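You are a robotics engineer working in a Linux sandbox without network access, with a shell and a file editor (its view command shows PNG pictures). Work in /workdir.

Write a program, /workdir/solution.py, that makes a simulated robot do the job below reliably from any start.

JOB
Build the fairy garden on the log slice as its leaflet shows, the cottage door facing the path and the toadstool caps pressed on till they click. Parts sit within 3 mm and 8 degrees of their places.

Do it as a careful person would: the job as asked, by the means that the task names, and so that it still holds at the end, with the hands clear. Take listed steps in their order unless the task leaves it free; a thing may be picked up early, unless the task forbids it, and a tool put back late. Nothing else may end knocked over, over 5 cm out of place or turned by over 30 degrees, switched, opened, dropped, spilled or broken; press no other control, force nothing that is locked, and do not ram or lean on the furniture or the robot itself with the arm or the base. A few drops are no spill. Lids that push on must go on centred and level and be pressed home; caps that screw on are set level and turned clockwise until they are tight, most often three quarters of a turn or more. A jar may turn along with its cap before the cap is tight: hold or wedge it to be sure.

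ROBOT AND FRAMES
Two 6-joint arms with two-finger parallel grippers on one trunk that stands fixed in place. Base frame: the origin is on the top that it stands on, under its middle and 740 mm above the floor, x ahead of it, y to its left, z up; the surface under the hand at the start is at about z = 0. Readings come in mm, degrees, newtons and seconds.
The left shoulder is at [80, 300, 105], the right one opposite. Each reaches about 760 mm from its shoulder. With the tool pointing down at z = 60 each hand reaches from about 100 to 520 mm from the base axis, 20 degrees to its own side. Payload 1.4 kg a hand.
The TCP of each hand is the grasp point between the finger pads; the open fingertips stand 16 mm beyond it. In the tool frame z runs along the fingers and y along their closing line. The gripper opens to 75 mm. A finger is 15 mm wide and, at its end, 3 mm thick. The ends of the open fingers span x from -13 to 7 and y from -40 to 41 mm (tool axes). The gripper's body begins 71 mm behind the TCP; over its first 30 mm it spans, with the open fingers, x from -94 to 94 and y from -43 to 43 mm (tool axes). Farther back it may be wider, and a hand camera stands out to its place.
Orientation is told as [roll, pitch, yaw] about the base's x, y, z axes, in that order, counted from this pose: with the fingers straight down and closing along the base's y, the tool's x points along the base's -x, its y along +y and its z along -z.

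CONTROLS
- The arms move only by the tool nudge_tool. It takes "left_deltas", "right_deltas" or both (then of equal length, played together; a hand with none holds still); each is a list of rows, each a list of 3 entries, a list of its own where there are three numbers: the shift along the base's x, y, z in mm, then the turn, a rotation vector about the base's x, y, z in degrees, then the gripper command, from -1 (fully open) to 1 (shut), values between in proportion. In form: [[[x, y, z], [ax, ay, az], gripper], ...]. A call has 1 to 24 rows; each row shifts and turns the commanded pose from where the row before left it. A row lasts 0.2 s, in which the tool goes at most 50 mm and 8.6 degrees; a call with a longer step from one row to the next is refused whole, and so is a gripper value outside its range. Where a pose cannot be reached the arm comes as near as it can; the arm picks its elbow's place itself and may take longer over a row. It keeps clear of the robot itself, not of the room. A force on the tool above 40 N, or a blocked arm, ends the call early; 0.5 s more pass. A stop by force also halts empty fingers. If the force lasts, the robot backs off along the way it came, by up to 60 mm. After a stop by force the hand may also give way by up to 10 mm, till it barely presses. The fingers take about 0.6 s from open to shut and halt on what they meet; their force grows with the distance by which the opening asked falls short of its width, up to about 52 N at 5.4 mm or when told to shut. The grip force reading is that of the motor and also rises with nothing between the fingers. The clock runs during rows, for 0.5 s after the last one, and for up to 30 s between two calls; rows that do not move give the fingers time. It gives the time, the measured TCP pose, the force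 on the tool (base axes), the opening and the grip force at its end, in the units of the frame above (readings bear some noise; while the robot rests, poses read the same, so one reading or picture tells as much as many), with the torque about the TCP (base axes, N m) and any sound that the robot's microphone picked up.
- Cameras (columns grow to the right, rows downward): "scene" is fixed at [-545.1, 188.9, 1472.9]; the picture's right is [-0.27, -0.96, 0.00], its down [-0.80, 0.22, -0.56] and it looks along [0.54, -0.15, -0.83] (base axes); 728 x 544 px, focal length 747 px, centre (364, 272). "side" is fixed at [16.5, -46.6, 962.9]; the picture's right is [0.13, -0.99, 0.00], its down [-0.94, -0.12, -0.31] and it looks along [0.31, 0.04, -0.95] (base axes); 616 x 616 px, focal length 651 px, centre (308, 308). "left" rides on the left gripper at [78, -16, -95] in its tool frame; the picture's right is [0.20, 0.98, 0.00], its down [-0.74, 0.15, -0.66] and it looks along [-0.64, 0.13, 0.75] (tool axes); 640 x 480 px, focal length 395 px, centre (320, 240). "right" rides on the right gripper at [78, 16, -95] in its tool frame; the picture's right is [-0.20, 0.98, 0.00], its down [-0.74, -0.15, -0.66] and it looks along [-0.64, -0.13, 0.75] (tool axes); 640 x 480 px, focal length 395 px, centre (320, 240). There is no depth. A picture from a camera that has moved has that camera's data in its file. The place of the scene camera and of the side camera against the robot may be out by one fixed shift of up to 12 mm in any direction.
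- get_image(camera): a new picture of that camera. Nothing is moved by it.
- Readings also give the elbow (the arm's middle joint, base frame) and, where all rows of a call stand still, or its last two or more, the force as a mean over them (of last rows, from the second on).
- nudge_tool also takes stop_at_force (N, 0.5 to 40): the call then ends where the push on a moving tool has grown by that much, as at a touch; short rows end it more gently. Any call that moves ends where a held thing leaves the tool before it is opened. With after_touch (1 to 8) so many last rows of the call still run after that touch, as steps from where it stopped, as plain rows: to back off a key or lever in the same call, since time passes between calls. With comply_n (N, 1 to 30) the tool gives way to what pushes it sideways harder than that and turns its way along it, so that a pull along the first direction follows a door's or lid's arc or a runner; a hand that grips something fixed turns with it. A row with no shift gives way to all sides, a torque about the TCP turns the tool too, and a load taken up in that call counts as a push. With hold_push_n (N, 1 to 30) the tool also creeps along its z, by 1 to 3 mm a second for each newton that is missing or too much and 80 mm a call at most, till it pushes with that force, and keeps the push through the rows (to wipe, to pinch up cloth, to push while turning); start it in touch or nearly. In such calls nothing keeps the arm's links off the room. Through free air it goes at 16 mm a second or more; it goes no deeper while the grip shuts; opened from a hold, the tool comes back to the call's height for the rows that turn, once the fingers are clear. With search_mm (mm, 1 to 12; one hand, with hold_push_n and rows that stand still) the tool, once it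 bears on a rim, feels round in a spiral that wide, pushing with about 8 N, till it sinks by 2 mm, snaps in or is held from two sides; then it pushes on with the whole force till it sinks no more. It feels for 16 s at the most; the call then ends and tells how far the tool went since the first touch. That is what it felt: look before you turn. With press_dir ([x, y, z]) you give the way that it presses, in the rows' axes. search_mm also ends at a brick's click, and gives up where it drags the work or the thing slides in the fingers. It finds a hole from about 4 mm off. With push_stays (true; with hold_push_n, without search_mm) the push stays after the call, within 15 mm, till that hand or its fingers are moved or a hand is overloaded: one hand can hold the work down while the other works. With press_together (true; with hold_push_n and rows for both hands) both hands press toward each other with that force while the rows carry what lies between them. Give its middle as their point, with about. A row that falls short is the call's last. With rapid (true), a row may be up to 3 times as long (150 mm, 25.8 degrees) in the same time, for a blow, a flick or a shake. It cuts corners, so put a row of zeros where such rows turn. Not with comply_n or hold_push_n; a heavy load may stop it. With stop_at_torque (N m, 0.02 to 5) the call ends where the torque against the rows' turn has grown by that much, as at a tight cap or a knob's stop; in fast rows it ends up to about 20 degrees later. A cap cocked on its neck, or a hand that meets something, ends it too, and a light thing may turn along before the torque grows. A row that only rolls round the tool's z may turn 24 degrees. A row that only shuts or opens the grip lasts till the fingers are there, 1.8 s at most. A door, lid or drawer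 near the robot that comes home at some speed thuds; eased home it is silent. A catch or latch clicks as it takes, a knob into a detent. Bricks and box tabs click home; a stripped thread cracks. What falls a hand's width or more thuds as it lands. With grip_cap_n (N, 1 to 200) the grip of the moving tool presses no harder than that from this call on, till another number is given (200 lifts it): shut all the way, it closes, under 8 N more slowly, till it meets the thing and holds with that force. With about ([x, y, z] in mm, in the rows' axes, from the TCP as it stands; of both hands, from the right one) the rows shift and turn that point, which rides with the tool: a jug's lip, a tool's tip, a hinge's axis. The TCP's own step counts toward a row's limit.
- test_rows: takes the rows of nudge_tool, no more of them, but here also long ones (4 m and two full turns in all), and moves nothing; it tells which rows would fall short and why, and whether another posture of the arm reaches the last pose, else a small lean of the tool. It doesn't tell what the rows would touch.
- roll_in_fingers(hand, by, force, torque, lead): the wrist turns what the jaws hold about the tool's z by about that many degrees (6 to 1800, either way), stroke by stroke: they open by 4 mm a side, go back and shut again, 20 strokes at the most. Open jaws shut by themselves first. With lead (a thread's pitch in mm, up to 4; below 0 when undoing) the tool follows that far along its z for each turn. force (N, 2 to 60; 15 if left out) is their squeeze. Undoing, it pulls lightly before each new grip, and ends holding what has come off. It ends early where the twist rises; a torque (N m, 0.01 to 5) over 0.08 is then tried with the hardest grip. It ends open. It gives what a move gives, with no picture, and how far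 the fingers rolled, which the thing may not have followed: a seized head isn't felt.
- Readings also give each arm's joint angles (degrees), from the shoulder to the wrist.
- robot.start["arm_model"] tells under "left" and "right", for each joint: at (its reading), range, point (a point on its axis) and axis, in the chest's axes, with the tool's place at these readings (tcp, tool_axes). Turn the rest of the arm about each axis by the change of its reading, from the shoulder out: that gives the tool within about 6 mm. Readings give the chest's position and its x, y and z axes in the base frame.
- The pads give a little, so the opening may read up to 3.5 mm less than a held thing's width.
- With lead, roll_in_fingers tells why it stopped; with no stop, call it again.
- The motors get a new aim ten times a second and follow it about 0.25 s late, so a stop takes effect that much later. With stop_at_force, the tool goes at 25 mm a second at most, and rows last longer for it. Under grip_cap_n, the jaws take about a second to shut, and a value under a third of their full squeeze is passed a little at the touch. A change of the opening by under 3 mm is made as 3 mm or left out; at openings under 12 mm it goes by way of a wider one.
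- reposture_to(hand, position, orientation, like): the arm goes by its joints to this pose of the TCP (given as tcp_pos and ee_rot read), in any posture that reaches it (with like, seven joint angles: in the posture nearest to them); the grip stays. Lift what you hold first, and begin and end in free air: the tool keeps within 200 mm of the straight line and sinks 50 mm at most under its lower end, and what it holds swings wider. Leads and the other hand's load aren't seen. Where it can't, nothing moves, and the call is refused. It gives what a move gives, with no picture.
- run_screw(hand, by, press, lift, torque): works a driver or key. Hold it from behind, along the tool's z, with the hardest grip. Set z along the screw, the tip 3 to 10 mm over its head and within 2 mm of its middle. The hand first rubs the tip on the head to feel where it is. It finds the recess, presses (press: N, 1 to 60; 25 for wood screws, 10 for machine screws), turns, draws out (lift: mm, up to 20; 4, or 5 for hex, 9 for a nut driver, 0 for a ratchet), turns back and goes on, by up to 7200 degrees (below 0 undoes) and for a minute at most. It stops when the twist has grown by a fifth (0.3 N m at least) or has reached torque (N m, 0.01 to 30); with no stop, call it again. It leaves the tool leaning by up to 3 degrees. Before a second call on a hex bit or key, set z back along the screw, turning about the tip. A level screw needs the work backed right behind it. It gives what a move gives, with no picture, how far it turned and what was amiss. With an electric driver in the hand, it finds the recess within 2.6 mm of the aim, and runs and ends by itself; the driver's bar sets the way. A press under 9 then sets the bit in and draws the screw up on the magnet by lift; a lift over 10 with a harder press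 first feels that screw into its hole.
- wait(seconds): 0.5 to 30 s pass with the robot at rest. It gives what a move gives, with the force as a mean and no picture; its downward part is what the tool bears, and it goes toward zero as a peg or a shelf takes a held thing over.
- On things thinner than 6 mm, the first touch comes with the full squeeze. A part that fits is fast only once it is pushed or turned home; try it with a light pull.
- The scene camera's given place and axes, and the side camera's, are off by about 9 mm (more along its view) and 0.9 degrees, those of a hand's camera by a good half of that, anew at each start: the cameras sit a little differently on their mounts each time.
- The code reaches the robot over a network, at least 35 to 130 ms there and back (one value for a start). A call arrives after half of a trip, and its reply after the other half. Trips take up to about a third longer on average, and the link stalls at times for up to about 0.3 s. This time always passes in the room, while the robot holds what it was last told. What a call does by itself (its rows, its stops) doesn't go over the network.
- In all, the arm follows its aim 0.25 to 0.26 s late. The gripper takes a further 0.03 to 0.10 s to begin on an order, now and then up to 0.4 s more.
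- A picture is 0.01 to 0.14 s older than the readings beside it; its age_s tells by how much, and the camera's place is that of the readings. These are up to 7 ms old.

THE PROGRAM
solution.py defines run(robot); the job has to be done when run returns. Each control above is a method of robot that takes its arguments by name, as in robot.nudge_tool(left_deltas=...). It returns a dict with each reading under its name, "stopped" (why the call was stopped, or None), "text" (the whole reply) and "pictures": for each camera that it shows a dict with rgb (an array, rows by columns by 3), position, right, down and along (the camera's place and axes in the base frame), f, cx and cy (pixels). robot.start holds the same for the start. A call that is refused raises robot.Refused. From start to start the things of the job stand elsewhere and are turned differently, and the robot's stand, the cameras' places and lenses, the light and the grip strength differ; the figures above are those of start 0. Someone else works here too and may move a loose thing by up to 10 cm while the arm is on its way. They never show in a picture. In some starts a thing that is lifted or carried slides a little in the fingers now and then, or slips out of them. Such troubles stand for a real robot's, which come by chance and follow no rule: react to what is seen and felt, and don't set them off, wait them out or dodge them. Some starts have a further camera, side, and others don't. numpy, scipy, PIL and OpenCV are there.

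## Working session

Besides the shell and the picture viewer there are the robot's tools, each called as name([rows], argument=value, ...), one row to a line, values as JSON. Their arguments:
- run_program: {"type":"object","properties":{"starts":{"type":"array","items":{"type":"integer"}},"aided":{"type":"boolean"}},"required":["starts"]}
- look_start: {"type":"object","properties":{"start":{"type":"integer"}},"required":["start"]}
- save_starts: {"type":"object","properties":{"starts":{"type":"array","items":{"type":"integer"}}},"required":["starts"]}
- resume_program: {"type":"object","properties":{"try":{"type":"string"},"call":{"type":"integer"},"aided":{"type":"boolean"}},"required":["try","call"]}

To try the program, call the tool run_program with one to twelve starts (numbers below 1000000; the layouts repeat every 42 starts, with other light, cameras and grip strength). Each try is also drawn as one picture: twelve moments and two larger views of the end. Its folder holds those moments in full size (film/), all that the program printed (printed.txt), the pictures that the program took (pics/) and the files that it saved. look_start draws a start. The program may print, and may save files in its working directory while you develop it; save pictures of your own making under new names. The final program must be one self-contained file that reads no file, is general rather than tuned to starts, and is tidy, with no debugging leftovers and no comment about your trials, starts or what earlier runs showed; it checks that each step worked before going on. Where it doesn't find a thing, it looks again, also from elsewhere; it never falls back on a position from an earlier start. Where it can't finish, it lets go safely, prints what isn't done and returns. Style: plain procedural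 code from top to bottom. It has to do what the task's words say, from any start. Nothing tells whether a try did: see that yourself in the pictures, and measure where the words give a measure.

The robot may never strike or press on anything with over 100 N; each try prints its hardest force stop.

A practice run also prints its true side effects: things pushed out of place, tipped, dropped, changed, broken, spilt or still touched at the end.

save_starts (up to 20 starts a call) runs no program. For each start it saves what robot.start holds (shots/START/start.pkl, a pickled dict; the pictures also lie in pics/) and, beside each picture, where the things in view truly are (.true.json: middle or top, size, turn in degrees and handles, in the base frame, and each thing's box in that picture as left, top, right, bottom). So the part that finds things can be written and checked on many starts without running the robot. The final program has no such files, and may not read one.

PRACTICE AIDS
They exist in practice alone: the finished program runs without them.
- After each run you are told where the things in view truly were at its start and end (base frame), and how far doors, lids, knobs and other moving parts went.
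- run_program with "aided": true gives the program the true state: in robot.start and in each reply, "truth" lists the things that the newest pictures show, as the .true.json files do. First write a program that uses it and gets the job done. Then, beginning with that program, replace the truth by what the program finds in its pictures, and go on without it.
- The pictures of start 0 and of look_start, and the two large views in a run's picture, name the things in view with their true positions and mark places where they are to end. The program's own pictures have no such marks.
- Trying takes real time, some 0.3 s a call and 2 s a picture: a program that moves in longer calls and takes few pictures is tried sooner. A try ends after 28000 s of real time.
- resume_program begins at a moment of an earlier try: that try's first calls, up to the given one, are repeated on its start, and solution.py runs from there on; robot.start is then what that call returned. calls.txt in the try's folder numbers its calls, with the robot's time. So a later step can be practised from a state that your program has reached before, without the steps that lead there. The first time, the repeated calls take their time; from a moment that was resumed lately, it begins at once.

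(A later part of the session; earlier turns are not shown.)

```bash
cd /workdir && cat src/p7.py src/p8.py src/dev.py st.py
```

```text
# ---------------------------------------------------------------- handling

# How deep each kind goes into its seat, and the thing that the seat is measured from.
ENTRIES = {"cottage": (10, "slice"), "roof": (8, "cottage"), "pot": (10, "roof"), "stem": (11, "slice"),
           "cap": (8, "slice"), "lantern": (11, "slice"), "fence": (11, "slice"), "arch": (11, "slice")}
# Where to feel for a seat, in mm along and across the line of sight.
TRIES = ((0, 0), (0, 0), (1.4, 0), (-1.4, 0), (0, 1.2), (0, -1.2))
# Degrees that the joints give to a N m.
JOINT_GIVE = np.array([0.72, 0.72, 0.72, 5.7, 5.7, 5.7])


def observe(job, view, thing):
    """The pose at which a view shows a thing at rest; the expected one if the view hardly shows it."""
    fit = sight(job, view, thing)
    say("observe", thing["kind"], fit["quality"], fit["edges"], fit["share"], fit["count"], fit.get("change"))
    if borne_out(fit):
        add_sighting(job, view, thing, fit)
        return view["camera"] @ fit["pose"]
    if fit["share"] > 0.15 and fit["count"] >= 25:
        raise Setback(f"the {thing['kind']} isn't where it was")
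    return thing["pose"]


def follow_load(view, shape, pose, others, tool):
    """Finds the load's pose in a view, by its edges alone since the hand shades it. It may have slid or swung."""
    def refit(turn, slide, spread, reach, bonus):
        start = tool @ frame(turn * Y, slide * np.array([0.6, 0, 0.8])) @ inverse(tool) @ pose
        covariance = np.diag(spread * np.array([0.2, 1, 0.2, 1, 0.2, 1])) ** 2
        fit = fit_edges(view, shape, start, others, tool, covariance, start, reach)
        return {**fit, "mark": fit["edges"] + bonus}

    fits = [refit(0, 0, 0.001, 2, 0.05), refit(0, 0, 1, 3.5, 0), refit(0, 0, 1.5, 8, -0.02)]
    if max(fit["edges"] for fit in fits) < 0.6:
        fits += [refit(turn, slide, 4, 8, -0.1) for turn, slide in grid((-14, 0, 14), (-4, 0, 4, 8))]
    say("follow", np.array([fit["edges"] for fit in fits]))
    return max(fits, key=lambda fit: fit["mark"])


def look_with_load(job):
    """A view from the hand with the load, in which the load's pose in the fingers is measured anew."""
    load = job["load"]
    hand, kind = load["hand"], load["kind"]
    view = take_view(job, hand)
    if view["opening"] < 1.5:
        job["load"] = None
        raise Setback(f"the {kind} slipped out of the fingers")
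    tool = inverse(true_mount(hand, job["errors"][hand]))
    others = scene_for(job, view, {"kind": kind, "pose": tool_now(job, hand) @ load["pose"]})
    others.append((solid(finger_pieces(view["opening"], 62)), tool))
    fit = follow_load(view, SHAPES[kind], tool @ load["pose"], others, tool)
    say("load", kind, fit["edges"], fit["count"], twist(inverse(tool) @ fit["pose"] @ inverse(load["pose"])), view["opening"])
    load["pose"] = inverse(tool) @ fit["pose"]
    return hide_robot(job, view)


def rise(job, hand):
    """Lifts the tool straight up to hovering height, or as far as the arm reaches."""
    tools = shifted(np.outer(np.linspace(0, HOVER, 8), Z)) @ tool_now(job, hand)
    able = np.cumprod(joint_room(joints_for(hand, tools, job["errors"][hand])) > 0.5).sum()
    move_tool(job, hand, tools[max(able - 1, 0)])


def pick_up(job, thing, grasp):
    """Comes down round a thing, guided by the camera, grips it and lifts it."""
    hand, kind, width, opening = grasp["hand"], thing["kind"], grasp["width"], grasp["opening"]
    hold = inverse(thing["pose"]) @ grasp["tool"]
    job["focus"] = middle_of(thing)
    set_opening(job, hand, opening)
    travel(job, hand, joints_for(hand, shifted(HOVER * Z) @ grasp["tool"], job["errors"][hand]))
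    for height in (12, 0):
        pose = observe(job, look(job, hand), thing)
        move_tool(job, hand, shifted(height * Z) @ pose @ hold)
    held = inverse(tool_now(job, hand)) @ pose @ hold @ inverse(grasp["hold"])
    set_opening(job, hand, 0)
    say("gripped", kind, width, opening_now(job, hand), twist(held @ grasp["hold"]))
    if not width - 4.5 < opening_now(job, hand) < width + 3:
        set_opening(job, hand, opening)
        raise Setback(f"the fingers didn't shut on the {kind} as they should")
    forget(job, thing)
    job["load"] = {"hand": hand, "kind": kind, "opening": opening, "setbacks": 0,
                   "pose": shifted(-carry(held, [SHAPES[kind]["middle"]])[0] * Y) @ held}
    rise(job, hand)
    look_with_load(job)


def handiest(job, poses):
    """The best tool pose that gives the load one of these poses, after its cost."""
    load = job["load"]
    return best_tool(job, load["hand"], poses @ inverse(load["pose"]), load["opening"], obstacles_for(job), 2)


def hover_over(job, poses):
    """Carries the load to a place above the handiest of these poses, and gives that pose."""
    load = job["load"]
    cost, tool = handiest(job, poses)
    if cost == np.inf:
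        load["setbacks"] += 2
        raise Setback(f"the {load['kind']} can't be put there as it is held")
    job["focus"] = (tool @ load["pose"])[:3, 3]
    travel(job, load["hand"], joints_for(load["hand"], shifted(HOVER * Z) @ tool, job["errors"][load["hand"]]))
    return tool @ load["pose"]


def move_load(job, pose):
    move_tool(job, job["load"]["hand"], pose @ inverse(job["load"]["pose"]))


def load_misses(job, pose):
    """How far the corners of the load's foot are from where this pose has them."""
    corners = SHAPES[job["load"]["kind"]]["corners"]
    foot = corners[corners[:, 2] < 0.5]
    return carry(tool_now(job, job["load"]["hand"]) @ job["load"]["pose"], foot) - carry(pose, foot)


def let_go(job, pose):
    """Opens the fingers, leaves the load at this pose and checks that it has stayed there."""
    load, job["load"], job["views"] = job["load"], None, []
    thing = add_thing(job, load["kind"], pose, 1.5)
    set_opening(job, load["hand"], load["opening"])
    rise(job, load["hand"])
    observe(job, look(job, load["hand"]), thing)


def put_down(job, poses):
    """Sets the load down on the table, in the handiest of these poses."""
    pose = hover_over(job, poses)
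    look_with_load(job)
    move_load(job, shifted(6 * Z) @ pose)
    move_load(job, shifted(-1.5 * Z) @ pose)
    let_go(job, pose)


def press(job, most, clicks):
    """Pushes the load straight down, ever harder, till it clicks or with this many newtons, and lets off again.

    The arm is soft, so each joint is aimed as far on as it gives way to such a push."""
    hand = job["load"]["hand"]
    joints = joints_now(job, hand)
    links = link_poses(hand, joints)
    axes = (links[:, :3, :3] @ JOINT_AXES[hand][..., None])[..., 0]
    levers = (read_tool(hand, joints) @ job["load"]["pose"])[:3, 3] - links[:, :3, 3]
    give = (JOINT_GIVE + job["errors"][hand][SAG]) * (np.cross(axes, levers) @ -Z) / 1000
    steps, done = steps_through(hand, joints + np.outer(np.arange(0, 48.1, 1.5), give)), 0
    before = tool_now(job, hand)
    while done < most / 1.5 and job["clicks"] == clicks and length(job["reply"][hand + "_contact_force"]) < 33:
        nudge(job, hand, steps[done:done + 4])
        done += 4
        say("press", 1.5 * done, job["reply"][hand + "_contact_force"], twist(tool_now(job, hand) @ inverse(before))[:3], (tool_now(job, hand) - before)[:3, 3], joints_now(job, hand) - joints, give * 1.5 * done)
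    if done:
        nudge(job, hand, -steps[:done][::-1].reshape(-1, 2, 6).sum(1))


def insert(job, goal):
    """Lines the load up over its seat by the camera, lowers it in and presses it home. Gives its pose there."""
    hand, kind, clicks = job["load"]["hand"], job["load"]["kind"], job["clicks"]
    depth, base_kind = ENTRIES[kind]
    base = things_of(job, base_kind)[0]
    if base_kind != "slice":
        goal = shifted((goal - base["pose"])[2, 3] * Z) @ base["pose"]
    seat = inverse(base["pose"]) @ hover_over(job, turns_of(kind, goal))
    for along, across in TRIES:
        for number in range(6):
            view = look_with_load(job)
            goal = observe(job, view, base) @ seat
            way = unit((goal - view["camera"])[:3, 3] * (1, 1, 0))
            goal = shifted(along * way + across * np.cross(Z, way)) @ goal
            misses = load_misses(job, shifted((depth + 4) * Z) @ goal)
            say("line up", misses.mean(0), length(misses * (1, 1, 0.3)).max())
            if length(misses * (1, 1, 0.3)).max() < 0.6 + 0.15 * number:
                break
            move_load(job, shifted((depth + 4) * Z) @ goal)
        move_load(job, goal)
        say("lowered", load_misses(job, goal).mean(0), job["reply"][hand + "_contact_force"])
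        press(job, 6, clicks)
        say("pressed", load_misses(job, goal).mean(0), job["reply"][hand + "_contact_force"])
        if load_misses(job, goal)[:, 2].mean() < depth / 2:
            if kind == "cap":
                press(job, 48, clicks)
                if job["clicks"] > clicks:
                    return base["pose"] @ seat
            else:
                goal = observe(job, look_with_load(job), base) @ seat
                misses = load_misses(job, goal)
                say("seated", kind, misses.mean(0), misses.mean(0) @ way, misses[:, 2].max())
                if misses[:, 2].max() < 3:
                    return base["pose"] @ seat
        move_tool(job, hand, shifted((depth + 6) * Z) @ tool_now(job, hand))
    raise Setback(f"the {kind} didn't go into its seat")


# ---------------------------------------------------------------- looking round

# Postures, high above everything, from which a hand's camera sees its side of the table.
SURVEY = np.array([(-10, -40, 90, 85, 75, 80), (-45, -35, 90, 85, 90, 90), (-50, -25, 95, 85, 35, 110),
                   (-110, -30, 95, 85, 50, 110), (-60, -40, 95, 85, 80, 105), (20, -35, 85, 85, 85, 95),
                   (30, -40, 90, 85, 100, 110), (45, -35, 90, 85, 75, 95), (60, -35, 95, 85, 65, 105),
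                   (85, -40, 90, 85, 90, 95), (-20, -35, 90, 85, 105, -95)])


def raise_arm(job, hand):
    """Takes an arm from its starting place straight up and then to its parking place."""
    joints = joints_now(job, hand)
    x, y = read_tool(hand, joints)[:2, 3]
    raised = frame(-SIDE[hand] * joints[0] * Z, (x, y, 315)) @ turned(Y, -38) @ DOWN
    glide(job, hand, np.append(solve_joints(hand, raised)[:5], joints[5]))
    glide(job, hand, PARK)


def survey(job, scatter):
    """Takes views of the whole table, from postures that are scattered by so many degrees."""
    views = []
    for hand in HANDS:
        for number, joints in enumerate(SURVEY):
            joints = joints + job["random"].uniform(-scatter, scatter, 6) * (1, 0, 0, 0, 1, 0.5)
            (glide if number else travel)(job, hand, joints)
            views.append(take_view(job, hand))
    return views


def find_the_rest(job):
    """Searches the views for what is lacking, and looks closely where its colour shows."""
    search(job, COUNTS)
    for kind in COUNTS:
        for spot in likely_spots(job, kind, 3) if lacking(job, kind) else []:
            if lacking(job, kind) and min(length(spot - shoulder) for shoulder in SHOULDER.values()) < 750:
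                look_at(job, HANDS, spot, 260)
                search(job, [kind])


def find_everything(job, first):
    """Surveys the table and maps all that is on it. The first time, the cameras' mounts are measured too."""
    job["views"] = []
    views = survey(job, 0 if first else 10)
    if first:
        for hand in HANDS:
            find_mount(job, hand)
        adjust(job)
    for view in views:
        hide_robot(job, view)
    search(job, COUNTS)
    if lacking(job, "slice"):
        raise Setback("the log slice wasn't found")
    map_clutter(job)
    find_the_rest(job)
    map_clutter(job)
    say("found", [(t["kind"], middle_of(t).round().tolist()) for t in job["things"]], [k for k in COUNTS if lacking(job, k)])


def take_stock(job, point):
    """Looks afresh round a point, forgets the things that are no longer there and searches for them nearby."""
    job["views"] = []
    for _ in range(3):
        look_at(job, HANDS, point, 280)
    for thing in list(job["things"]):
        fits = [sight(job, view, thing) for view in best_views(job, thing["kind"], thing["pose"], 3)]
        fits = [fit for fit in fits if fit["share"] > 0.3]
        if fits: say("stock", thing["kind"], mean_quality(fits), [(round(float(f["quality"]), 2), round(float(f["share"]), 2)) for f in fits])
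        if fits and not any(map(borne_out, fits)):
            reach = SHAPES[thing["kind"]]["radius"] if thing["kind"] in TOPS else 1
            job["things"] = [other for other in job["things"] if length(middle_of(other) - middle_of(thing)) > reach]
    find_the_rest(job)


def check_door(job, cottage):
    """Makes sure which wall of the cottage has the door, by looking from further sides till it shows."""
    blue, cream = COLOUR_NAMES.index("blue"), COLOUR_NAMES.index("cream")
    for looks in range(3):
        poses = cottage["pose"] @ turned(Z, np.arange(0, 360, 90))
        doors, scores = carry(poses, grid((-4, 0, 4), [-23], (16, 22, 28))), np.array([0.2, 0, 0.1, 0])
        for view in best_views(job, "cottage", cottage["pose"], 8):
            facing = (unit(doors[:, 4] - view["camera"][:3, 3]) * poses[:, :3, 1]).sum(1)
            likeness = LIKENESS[bins_of(view, doors)].mean(1)
            scores += np.clip(2 * facing - 0.3, 0, 1) * (likeness[:, blue] - likeness[:, cream])
        best = scores.argmax()
        say("door", scores)
        if scores[best] > 0.8 or scores[(best + 2) % 4] < -1.5 and best % 2 == 0 or looks == 2:
            break
        look_at(job, HANDS, middle_of(cottage), 200, Z - poses[best, :3, 1] * (-1) ** looks)
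    if best:
        forget(job, cottage)
        confirm(job, "cottage", poses[best])
    for cottage in things_of(job, "cottage"):
        cottage["door seen"] = True


# ---------------------------------------------------------------- the job

def sits_in(job, thing, seat):
    """Whether a part is in this seat. A cap is only so once it has clicked."""
    if thing["kind"] == "cap" and seat not in job["pressed seats"]:
        return False
    offsets = twist(inverse(turns_of(thing["kind"], place_on(things_of(job, "slice")[0], *seat))) @ thing["pose"])
    return ((length(offsets[:, :3]) < 10) & (length(offsets[:, 3:]) < 5)).any()


def open_steps(job):
    """The kinds and seats that are still to be done, in the leaflet's order."""
    return [(kind, seat) for kind, seats in SEATS.items() for seat in seats
            if lacking(job, "slice") or not any(sits_in(job, thing, seat) for thing in things_of(job, kind))]


def loose_things(job, kind):
    return [thing for thing in things_of(job, kind) if not any(sits_in(job, thing, seat) for seat in SEATS[kind])]


def put_aside(job):
    """Sets the load down on a free spot of the table, upright if the grasp allows it."""
    load = job["load"]
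    kind, pose = load["kind"], tool_now(job, load["hand"]) @ load["pose"]
    spots = free_spots(job, {"kind": kind, "pose": pose}, pose, 5)
    poses = np.concatenate([turns_of(kind, rest) for spot in spots for rest in rest_poses(kind, spot, 30)])
    upright = poses[poses[:, 2, 2] > 0.99]
    put_down(job, upright if handiest(job, upright)[0] < 8 else poses)


def do_step(job, kind, seat):
    """Does the next thing that it takes to get a part of this kind into the seat."""
    say("======", kind, seat)
    cottages = [cottage for cottage in things_of(job, "cottage") if "door seen" not in cottage]
    if job["load"] and (job["load"]["kind"] != kind or job["load"]["setbacks"] > 2):
        put_aside(job)
    elif lacking(job, "slice") or not (job["load"] or loose_things(job, kind)):
        find_everything(job, not job["landmarks"])
        if lacking(job, "slice") or not (job["load"] or loose_things(job, kind)) and lacking(job, kind):
            raise Setback(f"a {kind} wasn't found")
    elif job["load"]:
        pose = insert(job, place_on(things_of(job, "slice")[0], *seat))
        job["pressed seats"].add(seat)
        let_go(job, pose)
    elif cottages:
        check_door(job, cottages[0])
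    else:
        job["views"], goal, things = [], place_on(things_of(job, "slice")[0], *seat), loose_things(job, kind)
        thing = min(things, key=lambda thing: len(things) > 1 and plan_grasp(job, thing, thing["pose"], goal, {}, 5)["cost"])
        grasp = plan_move(job, thing, goal)
        say("plan", middle_of(thing), grasp["hand"], grasp["cost"], grasp["width"], np.degrees(np.arcsin(-grasp["tool"][2, 0])), twist(grasp["skew"])[:3], grasp["goal"] is goal)
        pick_up(job, thing, grasp)
        if grasp["goal"] is not goal:
            put_down(job, turns_of(kind, grasp["goal"]))


def back_off(job):
    """After a setback: lifts the hand that was at work as far as it goes, and marks its posture as one to avoid."""
    if job["load"]:
        job["load"]["setbacks"] += 1
    for hand in HANDS:
        job["shunned"][hand].append(joints_now(job, hand))
        if tool_now(job, hand)[2, 3] < 170:
            with contextlib.suppress(Setback):
                rise(job, hand)


def run(robot):
    job = {"robot": robot, "reply": robot.start, "random": np.random.default_rng(0), "clicks": 0,
           "errors": {hand: USUAL_ERRORS.copy() for hand in HANDS},
           "usual errors": {hand: USUAL_ERRORS.copy() for hand in HANDS},
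           "asked opening": {hand: 75 for hand in HANDS}, "shunned": {hand: [] for hand in HANDS},
           "views": [], "sightings": [], "landmarks": [], "things": [], "clutter": np.zeros((0, 3)),
           "load": None, "focus": None, "pressed seats": set()}
    JOB[:] = [job]
    for hand in HANDS:
        raise_arm(job, hand)
    setbacks, shaken, checked = collections.Counter(), False, False
    while setbacks[len(job["pressed seats"])] < MOST_SETBACKS and (open_steps(job) or not checked):
        try:
            if shaken:
                shaken = False
                back_off(job)
                if job["focus"] is not None:
                    take_stock(job, job["focus"])
            elif open_steps(job):
                checked = False
                do_step(job, *open_steps(job)[0])
            else:
                take_stock(job, middle_of(things_of(job, "slice")[0]))
                checked = True
        except Setback as setback:
            say("SETBACK", setback)
            print("Setback:", setback)
            setbacks[len(job["pressed seats"])] += 1
            shaken = True
    try:
        if job["load"]:
            put_aside(job)
        travel(job, "left", PARK)
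    except Setback as setback:
        print("Setback:", setback)
    print("Not done: " + ", ".join(kind for kind, _ in open_steps(job)) if open_steps(job) else "The garden is built.")


MOST_SETBACKS = 6


# ---- development wrapper
import pickle, time, traceback
class Logged:
    def __init__(self, robot):
        self.robot, self.log, self.Refused = robot, [], robot.Refused
        self.start = {k: v for k, v in robot.start.items() if k != "truth"}
    def __getattr__(self, name):
        def call(**kw):
            try:
                r = getattr(self.robot, name)(**kw)
            except self.Refused as e:
                self.log.append((name, kw, str(e))); raise
            self.log.append((name, kw, {**r, "pictures": {c: {k: v for k, v in p.items() if k != "rgb"} for c, p in r.get("pictures", {}).items()}}))
            NOW[:] = [r.get("time_s", NOW[0]), len(self.log)]
            return {k: v for k, v in r.items() if k != "truth"}
        return call
NOW = [0, 0]
def say(*a):
    with open("say.txt", "a") as f:
        print("%d %.0fs" % (NOW[1], NOW[0]), *[np.round(x, 2).tolist() if isinstance(x, (np.ndarray, float, np.floating)) else x for x in a], file=f)
plain_run = run
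def run(robot):
    logged = Logged(robot)
    try:
        plain_run(logged)
    except Exception:
        say(traceback.format_exc()); print(traceback.format_exc()[-600:])
    say("cpu", time.process_time())
    pickle.dump(({**robot.start, "pictures": {}}, logged.log), open("log.pkl", "wb"))
JOB = []
import sys, zlib
FITS, plain_measure, plain_take, plain_run2 = [], measure, take_view, run
def take_view(job, hand):
    view = plain_take(job, hand); view["call"] = NOW[1]
    return view
plain_follow = follow_load
def follow_load(view, shape, pose, others, tool):
    kind = next(k for k in SHAPES if SHAPES[k] is shape)
    return record(plain_follow(view, shape, pose, others, tool), view, kind, pose, others, tool, None)
def measure(view, kind, pose, others, pivot, covariance):
    return record(plain_measure(view, kind, pose, others, pivot, covariance), view, kind, pose, others, pivot, covariance)
def record(fit, view, kind, pose, others, pivot, covariance):
    names = [sys._getframe(n).f_code.co_name for n in (2, 3, 4)]
    kinds = [(next((k for k in SHAPES if SHAPES[k] is s), view["opening"]), p) for s, p in others]
    FITS.append(dict(i=NOW[1], call=view["call"], hand=view["hand"], focal=view["focal"], camera=view["camera"], opening=view["opening"], joints=view["joints"],
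                     mask=zlib.compress(np.packbits(view["bins"] == HIDDEN).tobytes(), 1), kind=kind, pose=pose, others=kinds, pivot=pivot, cov=covariance, fit=fit, caller=names))
    return fit
def run(robot):
    plain_run2(robot)
    pickle.dump(FITS, open("fits.pkl", "wb"))
    job = {k: v for k, v in JOB[0].items() if k not in ("robot", "views", "reply")}
    pickle.dump(job, open("job.pkl", "wb"))
"""Summary of the tries of a run: st.py 015"""
import sys,glob,re
for d in sorted(glob.glob(f'runs/{sys.argv[1]}_start*'),key=lambda d:int(d.split('start')[1])):
    L=open(d+'/say.txt').read().split('\n'); n=lambda w:sum(w in l for l in L)
    print(d[5:],L[-2],'| lowered',n(' lowered'),'seated',n(' seated'),'lineups',n('line up'),'relays',sum(' plan ' in l and l.endswith('False') for l in L),'veto',n(' veto'),'heard',[l.split(' ',2)[0]+l.split(':')[1] for l in L if ' heard' in l and 'snap' not in l])
    for l in L:
        if 'SETBACK' in l or 'Error' in l: print('     ',l[:170])
```

run_program(starts=[0,1,2,3,4,7,8,10,11,12,15,19], aided=true)

```text
start 0: the program ran to its end; ended at 843 s after 643 calls; force stops 0; side effects: none; picture: runs/017_start0/film.png
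truly, at the start (base frame, mm): log slice middle [363.0, -84.0, 23.0], turned -56.0 degrees; fairy cottage middle [476.0, -293.0, 30.0], turned 48.0 degrees; cottage roof middle [607.0, -352.0, 19.0], turned -43.0 degrees; chimney pot middle [233.0, 115.0, 17.0], turned 80.0 degrees; toy lantern middle [37.0, 93.0, 49.0], turned -45.0 degrees; toadstool stem middle [-10.0, -94.0, 24.0], turned 31.0 degrees; toadstool stem middle [200.0, 42.0, 24.0], turned -34.0 degrees; toadstool stem middle [165.0, 210.0, 24.0], turned -149.0 degrees; picket fence middle [551.0, -245.0, 31.0], turned -39.0 degrees; picket fence middle [579.0, -211.0, 31.0], turned -39.0 degrees; rose arch middle [606.0, -177.0, 50.0], turned -39.0 degrees; toadstool cap middle [134.0, 118.0, 10.0], turned 97.0 degrees; toadstool cap middle [120.0, -178.0, 10.0], turned -88.0 degrees; toadstool cap middle [267.0, 181.0, 10.0], turned 80.0 degrees; fence holder middle [579.0, -211.0, 10.0], turned -39.0 degrees; fairy garden leaflet middle [529.0, 151.0, 133.0], turned -49.0 degrees
truly, at the end (base frame, mm): log slice middle [363.0, -84.0, 23.0], turned -56.0 degrees; fairy cottage middle [406.0, -54.0, 58.0], turned -55.0 degrees; cottage roof middle [407.0, -54.0, 99.0], turned -55.0 degrees; chimney pot middle [407.0, -54.0, 125.0], turned 40.0 degrees; toy lantern middle [390.0, -134.0, 67.0], turned -146.0 degrees; toadstool stem middle [321.0, -12.0, 51.0], turned -10.0 degrees; toadstool stem middle [373.0, 7.0, 51.0], turned 11.0 degrees; toadstool stem middle [449.0, -117.0, 51.0], turned -145.0 degrees; picket fence middle [277.0, -63.0, 49.0], turned -83.0 degrees; picket fence middle [352.0, -172.0, 49.0], turned -27.0 degrees; rose arch middle [291.0, -134.0, 68.0], turned -55.0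 degrees; toadstool cap middle [321.0, -12.0, 76.0], turned 101.0 degrees; toadstool cap middle [449.0, -117.0, 76.0], turned 155.0 degrees; toadstool cap middle [373.0, 7.0, 76.0], turned 68.0 degrees; handle bar middle [-76.0, 404.0, 32.0], turned -39.0 degrees; fairy garden leaflet middle [529.0, 151.0, 133.0], turned -49.0 degrees
The garden is built.

start 1: the program ran to its end; ended at 1409 s after 1369 calls; force stops 0; side effects: none; picture: runs/017_start1/film.png
truly, at the start (base frame, mm): log slice middle [304.0, 60.0, 23.0], turned -140.0 degrees; fairy cottage middle [-7.0, -138.0, 30.0], turned 86.0 degrees; cottage roof middle [29.0, 148.0, 19.0], turned -51.0 degrees; chimney pot middle [488.0, 224.0, 17.0], turned 34.0 degrees; toy lantern middle [476.0, 386.0, 49.0], turned -137.0 degrees; toadstool stem middle [252.0, 230.0, 24.0], turned 59.0 degrees; toadstool stem middle [524.0, 119.0, 24.0], turned 66.0 degrees; toadstool stem middle [524.0, 323.0, 24.0], turned -64.0 degrees; picket fence middle [143.0, -80.0, 31.0], turned -147.0 degrees; picket fence middle [167.0, -117.0, 31.0], turned -147.0 degrees; rose arch middle [192.0, -154.0, 50.0], turned -147.0 degrees; toadstool cap middle [557.0, 177.0, 10.0], turned 31.0 degrees; toadstool cap middle [260.0, 402.0, 10.0], turned 178.0 degrees; toadstool cap middle [389.0, 482.0, 10.0], turned 88.0 degrees; fairy garden leaflet middle [472.0, -215.0, 133.0], turned -136.0 degrees; fence holder middle [167.0, -117.0, 10.0], turned -147.0 degrees
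truly, at the end (base frame, mm): log slice middle [304.0, 60.0, 23.0], turned -140.0 degrees; fairy cottage middle [337.0, 20.0, 58.0], turned -140.0 degrees; cottage roof middle [338.0, 19.0, 99.0], turned 40.0 degrees; chimney pot middle [338.0, 19.0, 125.0], turned -131.0 degrees; toy lantern middle [476.0, 386.0, 49.0], turned -137.0 degrees; toadstool stem middle [396.0, 58.0, 51.0], turned -110.0 degrees; toadstool stem middle [372.0, 109.0, 51.0], turned 45.0 degrees; toadstool stem middle [279.0, -29.0, 51.0], turned -125.0 degrees; picket fence middle [143.0, -80.0, 31.0], turned -147.0 degrees; picket fence middle [167.0, -117.0, 31.0], turned -147.0 degrees; rose arch middle [192.0, -154.0, 50.0], turned -147.0 degrees; toadstool cap middle [372.0, 109.0, 76.0], turned 14.0 degrees; toadstool cap middle [396.0, 58.0, 76.0], turned -21.0 degrees; toadstool cap middle [405.0, 417.0, 10.0], turned 88.0 degrees; peg holder middle [415.0, 329.0, 10.0], turned -137.0 degrees; fairy garden leaflet middle [472.0, -215.0, 133.0], turned -136.0 degrees
Setback: a move of the left hand ended early: stopped in row 7 (left hand): the held thing left the tool; the commanded pose is now the measured one
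Setback: the pot slipped out of the fingers
Setback: the roof isn't where it was
Setback: the right arm found no free way
Setback: the left arm found no free way
Setback: no grasp was found for the stem
Setback: a move of the left hand ended early: stopped in row 7 (left hand): the held thing left the tool; the commanded pose is now the measured one
Setback: the cap slipped out of the fingers
Setback: no grasp was found for the cap
Setback: no grasp was found for the cap
Setback: no grasp was found for the cap
Setback: no grasp was found for the cap
Setback: no grasp was found for the cap
Setback: no grasp was found for the cap
Not done: cap, lantern, fence, fence, arch

start 2: the program ran to its end; ended at 759 s after 581 calls; force stops 0; side effects: none; picture: runs/017_start2/film.png
truly, at the start (base frame, mm): log slice middle [365.0, -254.0, 23.0], turned -87.0 degrees; fairy cottage middle [144.0, -455.0, 30.0], turned -132.0 degrees; cottage roof middle [547.0, -495.0, 19.0], turned -120.0 degrees; chimney pot middle [178.0, -246.0, 17.0], turned 164.0 degrees; toy lantern middle [95.0, 45.0, 49.0], turned -59.0 degrees; toadstool stem middle [346.0, -90.0, 24.0], turned 14.0 degrees; toadstool stem middle [271.0, 7.0, 24.0], turned 66.0 degrees; toadstool stem middle [310.0, -436.0, 24.0], turned -156.0 degrees; picket fence middle [300.0, -541.0, 31.0], turned -95.0 degrees; picket fence middle [343.0, -545.0, 31.0], turned -95.0 degrees; rose arch middle [387.0, -549.0, 50.0], turned -95.0 degrees; toadstool cap middle [177.0, 144.0, 10.0], turned 58.0 degrees; toadstool cap middle [457.0, -17.0, 10.0], turned -114.0 degrees; toadstool cap middle [319.0, 83.0, 10.0], turned 88.0 degrees; handle bar middle [382.0, 390.0, 32.0], turned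 -84.0 degrees; fence holder middle [343.0, -545.0, 10.0], turned -95.0 degrees
truly, at the end (base frame, mm): log slice middle [365.0, -254.0, 23.0], turned -87.0 degrees; fairy cottage middle [417.0, -253.0, 58.0], turned -87.0 degrees; cottage roof middle [417.0, -252.0, 99.0], turned -87.0 degrees; chimney pot middle [417.0, -252.0, 125.0], turned 80.0 degrees; toy lantern middle [362.0, -311.0, 67.0], turned -160.0 degrees; toadstool stem middle [368.0, -170.0, 51.0], turned 18.0 degrees; toadstool stem middle [420.0, -328.0, 51.0], turned 21.0 degrees; toadstool stem middle [422.0, -182.0, 51.0], turned 97.0 degrees; picket fence middle [310.0, -323.0, 49.0], turned -59.0 degrees; picket fence middle [304.0, -191.0, 49.0], turned -116.0 degrees; rose arch middle [278.0, -258.0, 68.0], turned -87.0 degrees; toadstool cap middle [368.0, -170.0, 76.0], turned -14.0 degrees; toadstool cap middle [420.0, -328.0, 76.0], turned -159.0 degrees; toadstool cap middle [422.0, -182.0, 76.0], turned 16.0 degrees; thumb nut middle [292.0, 370.0, 7.0], turned -90.0 degrees; thumb nut middle [292.0, 450.0, 7.0], turned -90.0 degrees
The garden is built.

start 3: the program ran to its end; ended at 907 s after 693 calls; force stops 0; side effects: none; picture: runs/017_start3/film.png
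truly, at the start (base frame, mm): log slice middle [304.0, -253.0, 23.0], turned -94.0 degrees; fairy cottage middle [132.0, -374.0, 30.0], turned -104.0 degrees; cottage roof middle [100.0, -620.0, 19.0], turned 9.0 degrees; chimney pot middle [297.0, -8.0, 17.0], turned 93.0 degrees; toy lantern middle [118.0, 55.0, 49.0], turned -87.0 degrees; toadstool stem middle [427.0, -21.0, 24.0], turned 82.0 degrees; toadstool stem middle [390.0, -52.0, 24.0], turned 0.0 degrees; toadstool stem middle [292.0, -79.0, 24.0], turned 39.0 degrees; picket fence middle [305.0, -534.0, 31.0], turned -86.0 degrees; picket fence middle [349.0, -531.0, 31.0], turned -86.0 degrees; rose arch middle [393.0, -528.0, 50.0], turned -86.0 degrees; toadstool cap middle [502.0, 65.0, 10.0], turned -152.0 degrees; toadstool cap middle [353.0, 192.0, 10.0], turned -133.0 degrees; toadstool cap middle [247.0, 202.0, 10.0], turned 87.0 degrees; handle bar middle [382.0, 390.0, 32.0], turned -84.0 degrees; thumb nut middle [292.0, 370.0, 7.0], turned -90.0 degrees
truly, at the end (base frame, mm): log slice middle [304.0, -253.0, 23.0], turned -94.0 degrees; fairy cottage middle [355.0, -256.0, 58.0], turned -94.0 degrees; cottage roof middle [354.0, -256.0, 99.0], turned -94.0 degrees; chimney pot middle [355.0, -256.0, 125.0], turned 44.0 degrees; toy lantern middle [294.0, -309.0, 67.0], turned 147.0 degrees; toadstool stem middle [315.0, -170.0, 51.0], turned 27.0 degrees; toadstool stem middle [350.0, -333.0, 51.0], turned -81.0 degrees; toadstool stem middle [368.0, -188.0, 51.0], turned -132.0 degrees; picket fence middle [240.0, -315.0, 49.0], turned -66.0 degrees; picket fence middle [249.0, -183.0, 49.0], turned -122.0 degrees; rose arch middle [216.0, -247.0, 68.0], turned -94.0 degrees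; toadstool cap middle [315.0, -170.0, 76.0], turned -157.0 degrees; toadstool cap middle [350.0, -333.0, 76.0], turned -136.0 degrees; toadstool cap middle [368.0, -188.0, 76.0], turned -22.0 degrees; thumb nut middle [292.0, 370.0, 7.0], turned -90.0 degrees; thumb nut middle [292.0, 450.0, 7.0], turned -90.0 degrees
Setback: the cottage isn't where it was
Setback: the slice isn't where it was
The garden is built.

start 4: the program ran to its end; ended at 1155 s after 801 calls; force stops 0; side effects: none; picture: runs/017_start4/film.png
truly, at the start (base frame, mm): log slice middle [351.0, 27.0, 23.0], turned -84.0 degrees; fairy cottage middle [41.0, -123.0, 30.0], turned -57.0 degrees; cottage roof middle [162.0, -113.0, 19.0], turned 79.0 degrees; chimney pot middle [312.0, 220.0, 17.0], turned -80.0 degrees; toy lantern middle [230.0, 392.0, 49.0], turned -91.0 degrees; toadstool stem middle [166.0, 374.0, 8.0], turned -78.0 degrees; toadstool stem middle [241.0, 489.0, 24.0], turned 66.0 degrees; toadstool stem middle [162.0, 188.0, 24.0], turned -94.0 degrees; picket fence middle [405.0, -173.0, 31.0], turned -102.0 degrees; picket fence middle [448.0, -182.0, 31.0], turned -102.0 degrees; rose arch middle [492.0, -192.0, 50.0], turned -102.0 degrees; toadstool cap middle [123.0, -19.0, 10.0], turned 100.0 degrees; toadstool cap middle [345.0, 266.0, 10.0], turned 83.0 degrees; toadstool cap middle [391.0, 212.0, 10.0], turned 103.0 degrees; fence holder middle [448.0, -182.0, 10.0], turned -102.0 degrees; peg holder middle [228.0, 308.0, 10.0], turned -91.0 degrees
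truly, at the end (base frame, mm): log slice middle [351.0, 27.0, 23.0], turned -84.0 degrees; fairy cottage middle [402.0, 32.0, 58.0], turned -84.0 degrees; cottage roof middle [402.0, 33.0, 99.0], turned 96.0 degrees; chimney pot middle [402.0, 33.0, 125.0], turned -78.0 degrees; toy lantern middle [351.0, -30.0, 67.0], turned -112.0 degrees; toadstool stem middle [410.0, -44.0, 51.0], turned 39.0 degrees; toadstool stem middle [403.0, 102.0, 51.0], turned -49.0 degrees; toadstool stem middle [349.0, 111.0, 51.0], turned -86.0 degrees; picket fence middle [285.0, 86.0, 49.0], turned -112.0 degrees; picket fence middle [298.0, -45.0, 49.0], turned -57.0 degrees; rose arch middle [263.0, 18.0, 68.0], turned -85.0 degrees; toadstool cap middle [403.0, 102.0, 76.0], turned 180.0 degrees; toadstool cap middle [349.0, 111.0, 76.0], turned 122.0 degrees; toadstool cap middle [410.0, -44.0, 76.0], turned 124.0 degrees; peg holder middle [228.0, 308.0, 10.0], turned -91.0 degrees; fence holder middle [448.0, -183.0, 10.0], turned -103.0 degrees
Setback: the slice isn't where it was
Setback: the slice isn't where it was
The garden is built.

start 7: the program ran to its end; ended at 998 s after 757 calls; force stops 0; side effects: none; picture: runs/017_start7/film.png
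truly, at the start (base frame, mm): log slice middle [366.0, -70.0, 23.0], turned -94.0 degrees; fairy cottage middle [188.0, -284.0, 30.0], turned -79.0 degrees; cottage roof middle [226.0, -388.0, 19.0], turned 151.0 degrees; chimney pot middle [299.0, 133.0, 17.0], turned 100.0 degrees; toy lantern middle [243.0, 326.0, 49.0], turned -94.0 degrees; toadstool stem middle [428.0, 205.0, 24.0], turned 65.0 degrees; toadstool stem middle [411.0, 247.0, 24.0], turned -123.0 degrees; toadstool stem middle [382.0, 160.0, 24.0], turned -117.0 degrees; picket fence middle [401.0, -312.0, 31.0], turned -79.0 degrees; picket fence middle [444.0, -303.0, 31.0], turned -79.0 degrees; rose arch middle [487.0, -294.0, 50.0], turned -79.0 degrees; toadstool cap middle [167.0, -87.0, 10.0], turned -122.0 degrees; toadstool cap middle [149.0, 16.0, 10.0], turned -168.0 degrees; toadstool cap middle [285.0, 416.0, 10.0], turned -106.0 degrees; fence holder middle [444.0, -303.0, 10.0], turned -79.0 degrees; peg holder middle [237.0, 242.0, 10.0], turned -94.0 degrees
truly, at the end (base frame, mm): log slice middle [366.0, -70.0, 23.0], turned -94.0 degrees; fairy cottage middle [418.0, -73.0, 58.0], turned -94.0 degrees; cottage roof middle [418.0, -73.0, 99.0], turned 86.0 degrees; chimney pot middle [418.0, -74.0, 125.0], turned 67.0 degrees; toy lantern middle [356.0, -126.0, 67.0], turned -76.0 degrees; toadstool stem middle [378.0, 13.0, 51.0], turned 82.0 degrees; toadstool stem middle [431.0, -4.0, 51.0], turned -143.0 degrees; toadstool stem middle [413.0, -149.0, 51.0], turned -154.0 degrees; picket fence middle [312.0, 0.0, 49.0], turned 58.0 degrees; picket fence middle [303.0, -132.0, 49.0], turned -66.0 degrees; rose arch middle [278.0, -64.0, 68.0], turned -94.0 degrees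; toadstool cap middle [378.0, 13.0, 76.0], turned -98.0 degrees; toadstool cap middle [431.0, -4.0, 76.0], turned -96.0 degrees; peg holder middle [236.0, 242.0, 10.0], turned -94.0 degrees; thumb nut middle [292.0, 570.0, 7.0], turned -90.0 degrees; fence holder middle [443.0, -303.0, 10.0], turned -79.0 degrees
Setback: the stem isn't where it was
The garden is built.

start 8: the program ran to its end; ended at 900 s after 648 calls; force stops 0; side effects: none; picture: runs/017_start8/film.png
truly, at the start (base frame, mm): log slice middle [343.0, 1.0, 23.0], turned -87.0 degrees; fairy cottage middle [113.0, 2.0, 30.0], turned 122.0 degrees; cottage roof middle [155.0, -157.0, 19.0], turned 36.0 degrees; chimney pot middle [198.0, 158.0, 17.0], turned 141.0 degrees; toy lantern middle [242.0, 389.0, 49.0], turned -90.0 degrees; toadstool stem middle [314.0, 475.0, 24.0], turned -22.0 degrees; toadstool stem middle [185.0, -74.0, 24.0], turned -99.0 degrees; toadstool stem middle [137.0, 335.0, 24.0], turned 66.0 degrees; picket fence middle [345.0, -230.0, 31.0], turned -108.0 degrees; picket fence middle [387.0, -243.0, 31.0], turned -108.0 degrees; rose arch middle [429.0, -257.0, 50.0], turned -108.0 degrees; toadstool cap middle [381.0, 236.0, 10.0], turned -96.0 degrees; toadstool cap middle [421.0, 464.0, 10.0], turned 137.0 degrees; toadstool cap middle [139.0, 160.0, 10.0], turned 87.0 degrees; fence holder middle [387.0, -243.0, 10.0], turned -108.0 degrees; thumb nut middle [292.0, 670.0, 7.0], turned -90.0 degrees
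truly, at the end (base frame, mm): log slice middle [343.0, 1.0, 23.0], turned -87.0 degrees; fairy cottage middle [394.0, 4.0, 58.0], turned -87.0 degrees; cottage roof middle [394.0, 3.0, 99.0], turned 93.0 degrees; chimney pot middle [394.0, 4.0, 125.0], turned 109.0 degrees; toy lantern middle [340.0, -55.0, 67.0], turned 141.0 degrees; toadstool stem middle [398.0, 74.0, 51.0], turned -109.0 degrees; toadstool stem middle [343.0, 85.0, 51.0], turned -50.0 degrees; toadstool stem middle [399.0, -72.0, 51.0], turned -154.0 degrees; picket fence middle [279.0, 63.0, 49.0], turned -115.0 degrees; picket fence middle [287.0, -69.0, 49.0], turned -58.0 degrees; rose arch middle [254.0, -4.0, 68.0], turned -86.0 degrees; toadstool cap middle [398.0, 74.0, 76.0], turned -120.0 degrees; toadstool cap middle [343.0, 85.0, 76.0], turned 61.0 degrees; toadstool cap middle [399.0, -72.0, 76.0], turned -42.0 degrees; peg holder middle [242.0, 305.0, 10.0], turned -90.0 degrees; fence holder middle [387.0, -244.0, 10.0], turned -108.0 degrees
Setback: the slice isn't where it was
The garden is built.

start 10: the program ran to its end; ended at 784 s after 608 calls; force stops 0; side effects: none; picture: runs/017_start10/film.png
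truly, at the start (base frame, mm): log slice middle [330.0, -62.0, 23.0], turned -93.0 degrees; fairy cottage middle [631.0, -256.0, 30.0], turned -23.0 degrees; cottage roof middle [265.0, -347.0, 19.0], turned -52.0 degrees; chimney pot middle [429.0, 175.0, 17.0], turned 173.0 degrees; toy lantern middle [239.0, 289.0, 49.0], turned -91.0 degrees; toadstool stem middle [329.0, 168.0, 24.0], turned -28.0 degrees; toadstool stem middle [143.0, 115.0, 24.0], turned 167.0 degrees; toadstool stem middle [404.0, 341.0, 24.0], turned 93.0 degrees; picket fence middle [344.0, -272.0, 31.0], turned -94.0 degrees; picket fence middle [388.0, -275.0, 31.0], turned -94.0 degrees; rose arch middle [432.0, -278.0, 50.0], turned -94.0 degrees; toadstool cap middle [335.0, 368.0, 10.0], turned -122.0 degrees; toadstool cap middle [379.0, 215.0, 10.0], turned -133.0 degrees; toadstool cap middle [139.0, -137.0, 10.0], turned 65.0 degrees; fence holder middle [388.0, -275.0, 10.0], turned -94.0 degrees; peg holder middle [237.0, 205.0, 10.0], turned -91.0 degrees
truly, at the end (base frame, mm): log slice middle [330.0, -62.0, 23.0], turned -93.0 degrees; fairy cottage middle [382.0, -64.0, 58.0], turned -92.0 degrees; cottage roof middle [381.0, -64.0, 99.0], turned 88.0 degrees; chimney pot middle [381.0, -63.0, 125.0], turned 159.0 degrees; toy lantern middle [321.0, -118.0, 67.0], turned -80.0 degrees; toadstool stem middle [340.0, 21.0, 51.0], turned -2.0 degrees; toadstool stem middle [378.0, -141.0, 51.0], turned 99.0 degrees; toadstool stem middle [393.0, 5.0, 51.0], turned -37.0 degrees; picket fence middle [274.0, 6.0, 49.0], turned -121.0 degrees; picket fence middle [268.0, -125.0, 49.0], turned -64.0 degrees; rose arch middle [242.0, -58.0, 68.0], turned -93.0 degrees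; toadstool cap middle [340.0, 21.0, 76.0], turned -157.0 degrees; toadstool cap middle [393.0, 5.0, 76.0], turned -167.0 degrees; toadstool cap middle [378.0, -141.0, 76.0], turned 122.0 degrees; peg holder middle [237.0, 205.0, 10.0], turned -91.0 degrees; fence holder middle [388.0, -275.0, 10.0], turned -94.0 degrees
The garden is built.

start 11: the program ran to its end; ended at 916 s after 685 calls; force stops 0; side effects: none; picture: runs/017_start11/film.png
truly, at the start (base frame, mm): log slice middle [254.0, -85.0, 23.0], turned -74.0 degrees; fairy cottage middle [187.0, -324.0, 30.0], turned 121.0 degrees; cottage roof middle [350.0, -441.0, 19.0], turned 99.0 degrees; chimney pot middle [402.0, 202.0, 17.0], turned 158.0 degrees; toy lantern middle [219.0, 310.0, 49.0], turned -93.0 degrees; toadstool stem middle [363.0, 197.0, 24.0], turned -48.0 degrees; toadstool stem middle [118.0, 147.0, 24.0], turned -15.0 degrees; toadstool stem middle [511.0, 152.0, 24.0], turned 144.0 degrees; picket fence middle [364.0, -309.0, 31.0], turned -100.0 degrees; picket fence middle [407.0, -317.0, 31.0], turned -100.0 degrees; rose arch middle [451.0, -325.0, 50.0], turned -100.0 degrees; toadstool cap middle [452.0, 66.0, 10.0], turned -165.0 degrees; toadstool cap middle [437.0, 139.0, 10.0], turned 107.0 degrees; toadstool cap middle [509.0, 215.0, 10.0], turned -127.0 degrees; fence holder middle [407.0, -317.0, 10.0], turned -100.0 degrees; peg holder middle [215.0, 227.0, 10.0], turned -93.0 degrees
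truly, at the end (base frame, mm): log slice middle [254.0, -85.0, 23.0], turned -74.0 degrees; fairy cottage middle [303.0, -71.0, 58.0], turned -74.0 degrees; cottage roof middle [303.0, -71.0, 99.0], turned -74.0 degrees; chimney pot middle [304.0, -72.0, 125.0], turned 82.0 degrees; toy lantern middle [264.0, -141.0, 67.0], turned -61.0 degrees; toadstool stem middle [292.0, -1.0, 51.0], turned -71.0 degrees; toadstool stem middle [236.0, -2.0, 51.0], turned -90.0 degrees; picket fence middle [179.0, -38.0, 49.0], turned -102.0 degrees; picket fence middle [215.0, -164.0, 49.0], turned -46.0 degrees; rose arch middle [169.0, -109.0, 68.0], turned -74.0 degrees; toadstool cap middle [236.0, -2.0, 76.0], turned 166.0 degrees; toadstool cap middle [292.0, -1.0, 76.0], turned 59.0 degrees; toadstool cap middle [324.0, -143.0, 76.0], turned 153.0 degrees; peg holder middle [215.0, 227.0, 10.0], turned -93.0 degrees; fence holder middle [407.0, -317.0, 10.0], turned -100.0 degrees; thumb nut middle [292.0, 570.0, 7.0], turned -90.0 degrees
Setback: the cap isn't where it was
The garden is built.

start 12: the program ran to its end; ended at 986 s after 704 calls; force stops 0; side effects: none; picture: runs/017_start12/film.png
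truly, at the start (base frame, mm): log slice middle [328.0, -72.0, 23.0], turned 77.0 degrees; fairy cottage middle [13.0, -163.0, 30.0], turned 156.0 degrees; cottage roof middle [220.0, -280.0, 19.0], turned -94.0 degrees; chimney pot middle [372.0, 206.0, 17.0], turned 73.0 degrees; toy lantern middle [242.0, 289.0, 49.0], turned -90.0 degrees; toadstool stem middle [343.0, 104.0, 24.0], turned -28.0 degrees; toadstool stem middle [69.0, 136.0, 24.0], turned 176.0 degrees; toadstool stem middle [124.0, 263.0, 24.0], turned -171.0 degrees; picket fence middle [409.0, -284.0, 31.0], turned -89.0 degrees; picket fence middle [453.0, -283.0, 31.0], turned -89.0 degrees; rose arch middle [497.0, -282.0, 50.0], turned -89.0 degrees; toadstool cap middle [360.0, 161.0, 10.0], turned 83.0 degrees; toadstool cap middle [307.0, 317.0, 10.0], turned 35.0 degrees; toadstool cap middle [441.0, 169.0, 10.0], turned -33.0 degrees; fence holder middle [453.0, -283.0, 10.0], turned -89.0 degrees; peg holder middle [242.0, 205.0, 10.0], turned -90.0 degrees
truly, at the end (base frame, mm): log slice middle [328.0, -72.0, 23.0], turned 77.0 degrees; fairy cottage middle [278.0, -60.0, 58.0], turned 77.0 degrees; cottage roof middle [277.0, -59.0, 99.0], turned -103.0 degrees; chimney pot middle [277.0, -59.0, 125.0], turned 18.0 degrees; toy lantern middle [346.0, -18.0, 67.0], turned 180.0 degrees; toadstool stem middle [254.0, -126.0, 51.0], turned -68.0 degrees; toadstool stem middle [294.0, 14.0, 51.0], turned -91.0 degrees; toadstool stem middle [303.0, -152.0, 51.0], turned 25.0 degrees; picket fence middle [370.0, -150.0, 49.0], turned -131.0 degrees; picket fence middle [400.0, -21.0, 49.0], turned 104.0 degrees; rose arch middle [413.0, -92.0, 68.0], turned -102.0 degrees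; toadstool cap middle [254.0, -126.0, 76.0], turned 86.0 degrees; toadstool cap middle [303.0, -152.0, 76.0], turned 69.0 degrees; toadstool cap middle [294.0, 14.0, 76.0], turned 135.0 degrees; peg holder middle [242.0, 205.0, 10.0], turned -90.0 degrees; thumb nut middle [292.0, 570.0, 7.0], turned -90.0 degrees
Setback: a move of the left hand ended early: out of reach
The garden is built.

start 15: the program ran to its end; ended at 1446 s after 913 calls; force stops 0; side effects: none; picture: runs/017_start15/film.png
truly, at the start (base frame, mm): log slice middle [332.0, -110.0, 23.0], turned -90.0 degrees; fairy cottage middle [157.0, -273.0, 30.0], turned 34.0 degrees; cottage roof middle [301.0, -445.0, 19.0], turned -50.0 degrees; chimney pot middle [297.0, 244.0, 17.0], turned -118.0 degrees; toy lantern middle [169.0, 238.0, 49.0], turned -87.0 degrees; toadstool stem middle [237.0, 143.0, 24.0], turned -22.0 degrees; toadstool stem middle [247.0, 258.0, 24.0], turned 52.0 degrees; toadstool stem middle [244.0, 52.0, 24.0], turned 62.0 degrees; picket fence middle [430.0, -301.0, 31.0], turned -95.0 degrees; picket fence middle [474.0, -305.0, 31.0], turned -95.0 degrees; rose arch middle [518.0, -308.0, 50.0], turned -95.0 degrees; toadstool cap middle [321.0, 107.0, 10.0], turned 153.0 degrees; toadstool cap middle [381.0, 107.0, 10.0], turned -143.0 degrees; toadstool cap middle [303.0, 313.0, 10.0], turned 53.0 degrees; fence holder middle [474.0, -305.0, 10.0], turned -95.0 degrees; handle bar middle [382.0, 540.0, 32.0], turned -84.0 degrees
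truly, at the end (base frame, mm): log slice middle [332.0, -110.0, 23.0], turned -90.0 degrees; fairy cottage middle [384.0, -110.0, 58.0], turned -90.0 degrees; cottage roof middle [383.0, -109.0, 99.0], turned 90.0 degrees; chimney pot middle [383.0, -109.0, 125.0], turned -87.0 degrees; toy lantern middle [326.0, -166.0, 67.0], turned -105.0 degrees; toadstool stem middle [338.0, -26.0, 51.0], turned -25.0 degrees; toadstool stem middle [384.0, -186.0, 51.0], turned 56.0 degrees; toadstool stem middle [392.0, -40.0, 51.0], turned 29.0 degrees; picket fence middle [273.0, -44.0, 49.0], turned -118.0 degrees; picket fence middle [273.0, -176.0, 49.0], turned -62.0 degrees; rose arch middle [244.0, -110.0, 68.0], turned -90.0 degrees; toadstool cap middle [392.0, -40.0, 76.0], turned 140.0 degrees; toadstool cap middle [338.0, -26.0, 76.0], turned -124.0 degrees; toadstool cap middle [384.0, -186.0, 76.0], turned 176.0 degrees; thumb nut middle [292.0, 520.0, 7.0], turned -90.0 degrees; peg holder middle [174.0, 154.0, 10.0], turned -87.0 degrees
Setback: the cottage isn't where it was
Setback: no grasp was found for the cap
Setback: no grasp was found for the stem
Setback: no grasp was found for the stem
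Setback: no grasp was found for the stem
Setback: no grasp was found for the stem
Setback: no grasp was found for the stem
Not done: stem

start 19: the program ran to its end; ended at 1094 s after 766 calls; force stops 0; side effects: none; picture: runs/017_start19/film.png
truly, at the start (base frame, mm): log slice middle [222.0, -77.0, 23.0], turned -25.0 degrees; fairy cottage middle [439.0, -209.0, 30.0], turned 118.0 degrees; cottage roof middle [249.0, -351.0, 19.0], turned 92.0 degrees; chimney pot middle [411.0, 249.0, 17.0], turned -138.0 degrees; toy lantern middle [255.0, 301.0, 49.0], turned -90.0 degrees; toadstool stem middle [334.0, 212.0, 24.0], turned -49.0 degrees; toadstool stem middle [126.0, 233.0, 24.0], turned -166.0 degrees; toadstool stem middle [190.0, 219.0, 8.0], turned 92.0 degrees; picket fence middle [341.0, -304.0, 31.0], turned -97.0 degrees; picket fence middle [384.0, -309.0, 31.0], turned -97.0 degrees; rose arch middle [428.0, -315.0, 50.0], turned -97.0 degrees; toadstool cap middle [416.0, -18.0, 10.0], turned 8.0 degrees; toadstool cap middle [413.0, 175.0, 10.0], turned 119.0 degrees; toadstool cap middle [57.0, 163.0, 10.0], turned 157.0 degrees; fence holder middle [384.0, -309.0, 10.0], turned -97.0 degrees; peg holder middle [255.0, 217.0, 10.0], turned -90.0 degrees
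truly, at the end (base frame, mm): log slice middle [222.0, -77.0, 23.0], turned -25.0 degrees; fairy cottage middle [244.0, -31.0, 58.0], turned -25.0 degrees; cottage roof middle [243.0, -30.0, 99.0], turned -25.0 degrees; chimney pot middle [243.0, -30.0, 125.0], turned 99.0 degrees; toy lantern middle [270.0, -107.0, 67.0], turned 156.0 degrees; toadstool stem middle [184.0, 7.0, 51.0], turned -104.0 degrees; toadstool stem middle [149.0, -36.0, 51.0], turned 33.0 degrees; toadstool stem middle [313.0, -63.0, 51.0], turned 107.0 degrees; picket fence middle [137.0, -103.0, 49.0], turned -53.0 degrees; picket fence middle [256.0, -159.0, 49.0], turned 3.0 degrees; rose arch middle [185.0, -157.0, 68.0], turned 155.0 degrees; toadstool cap middle [149.0, -36.0, 76.0], turned -1.0 degrees; toadstool cap middle [184.0, 7.0, 76.0], turned 52.0 degrees; toadstool cap middle [313.0, -63.0, 76.0], turned 97.0 degrees; peg holder middle [255.0, 217.0, 10.0], turned -90.0 degrees; fence holder middle [384.0, -309.0, 10.0], turned -97.0 degrees
Setback: the cottage isn't where it was
Setback: the slice isn't where it was
Setback: the cap isn't where it was
The garden is built.
```

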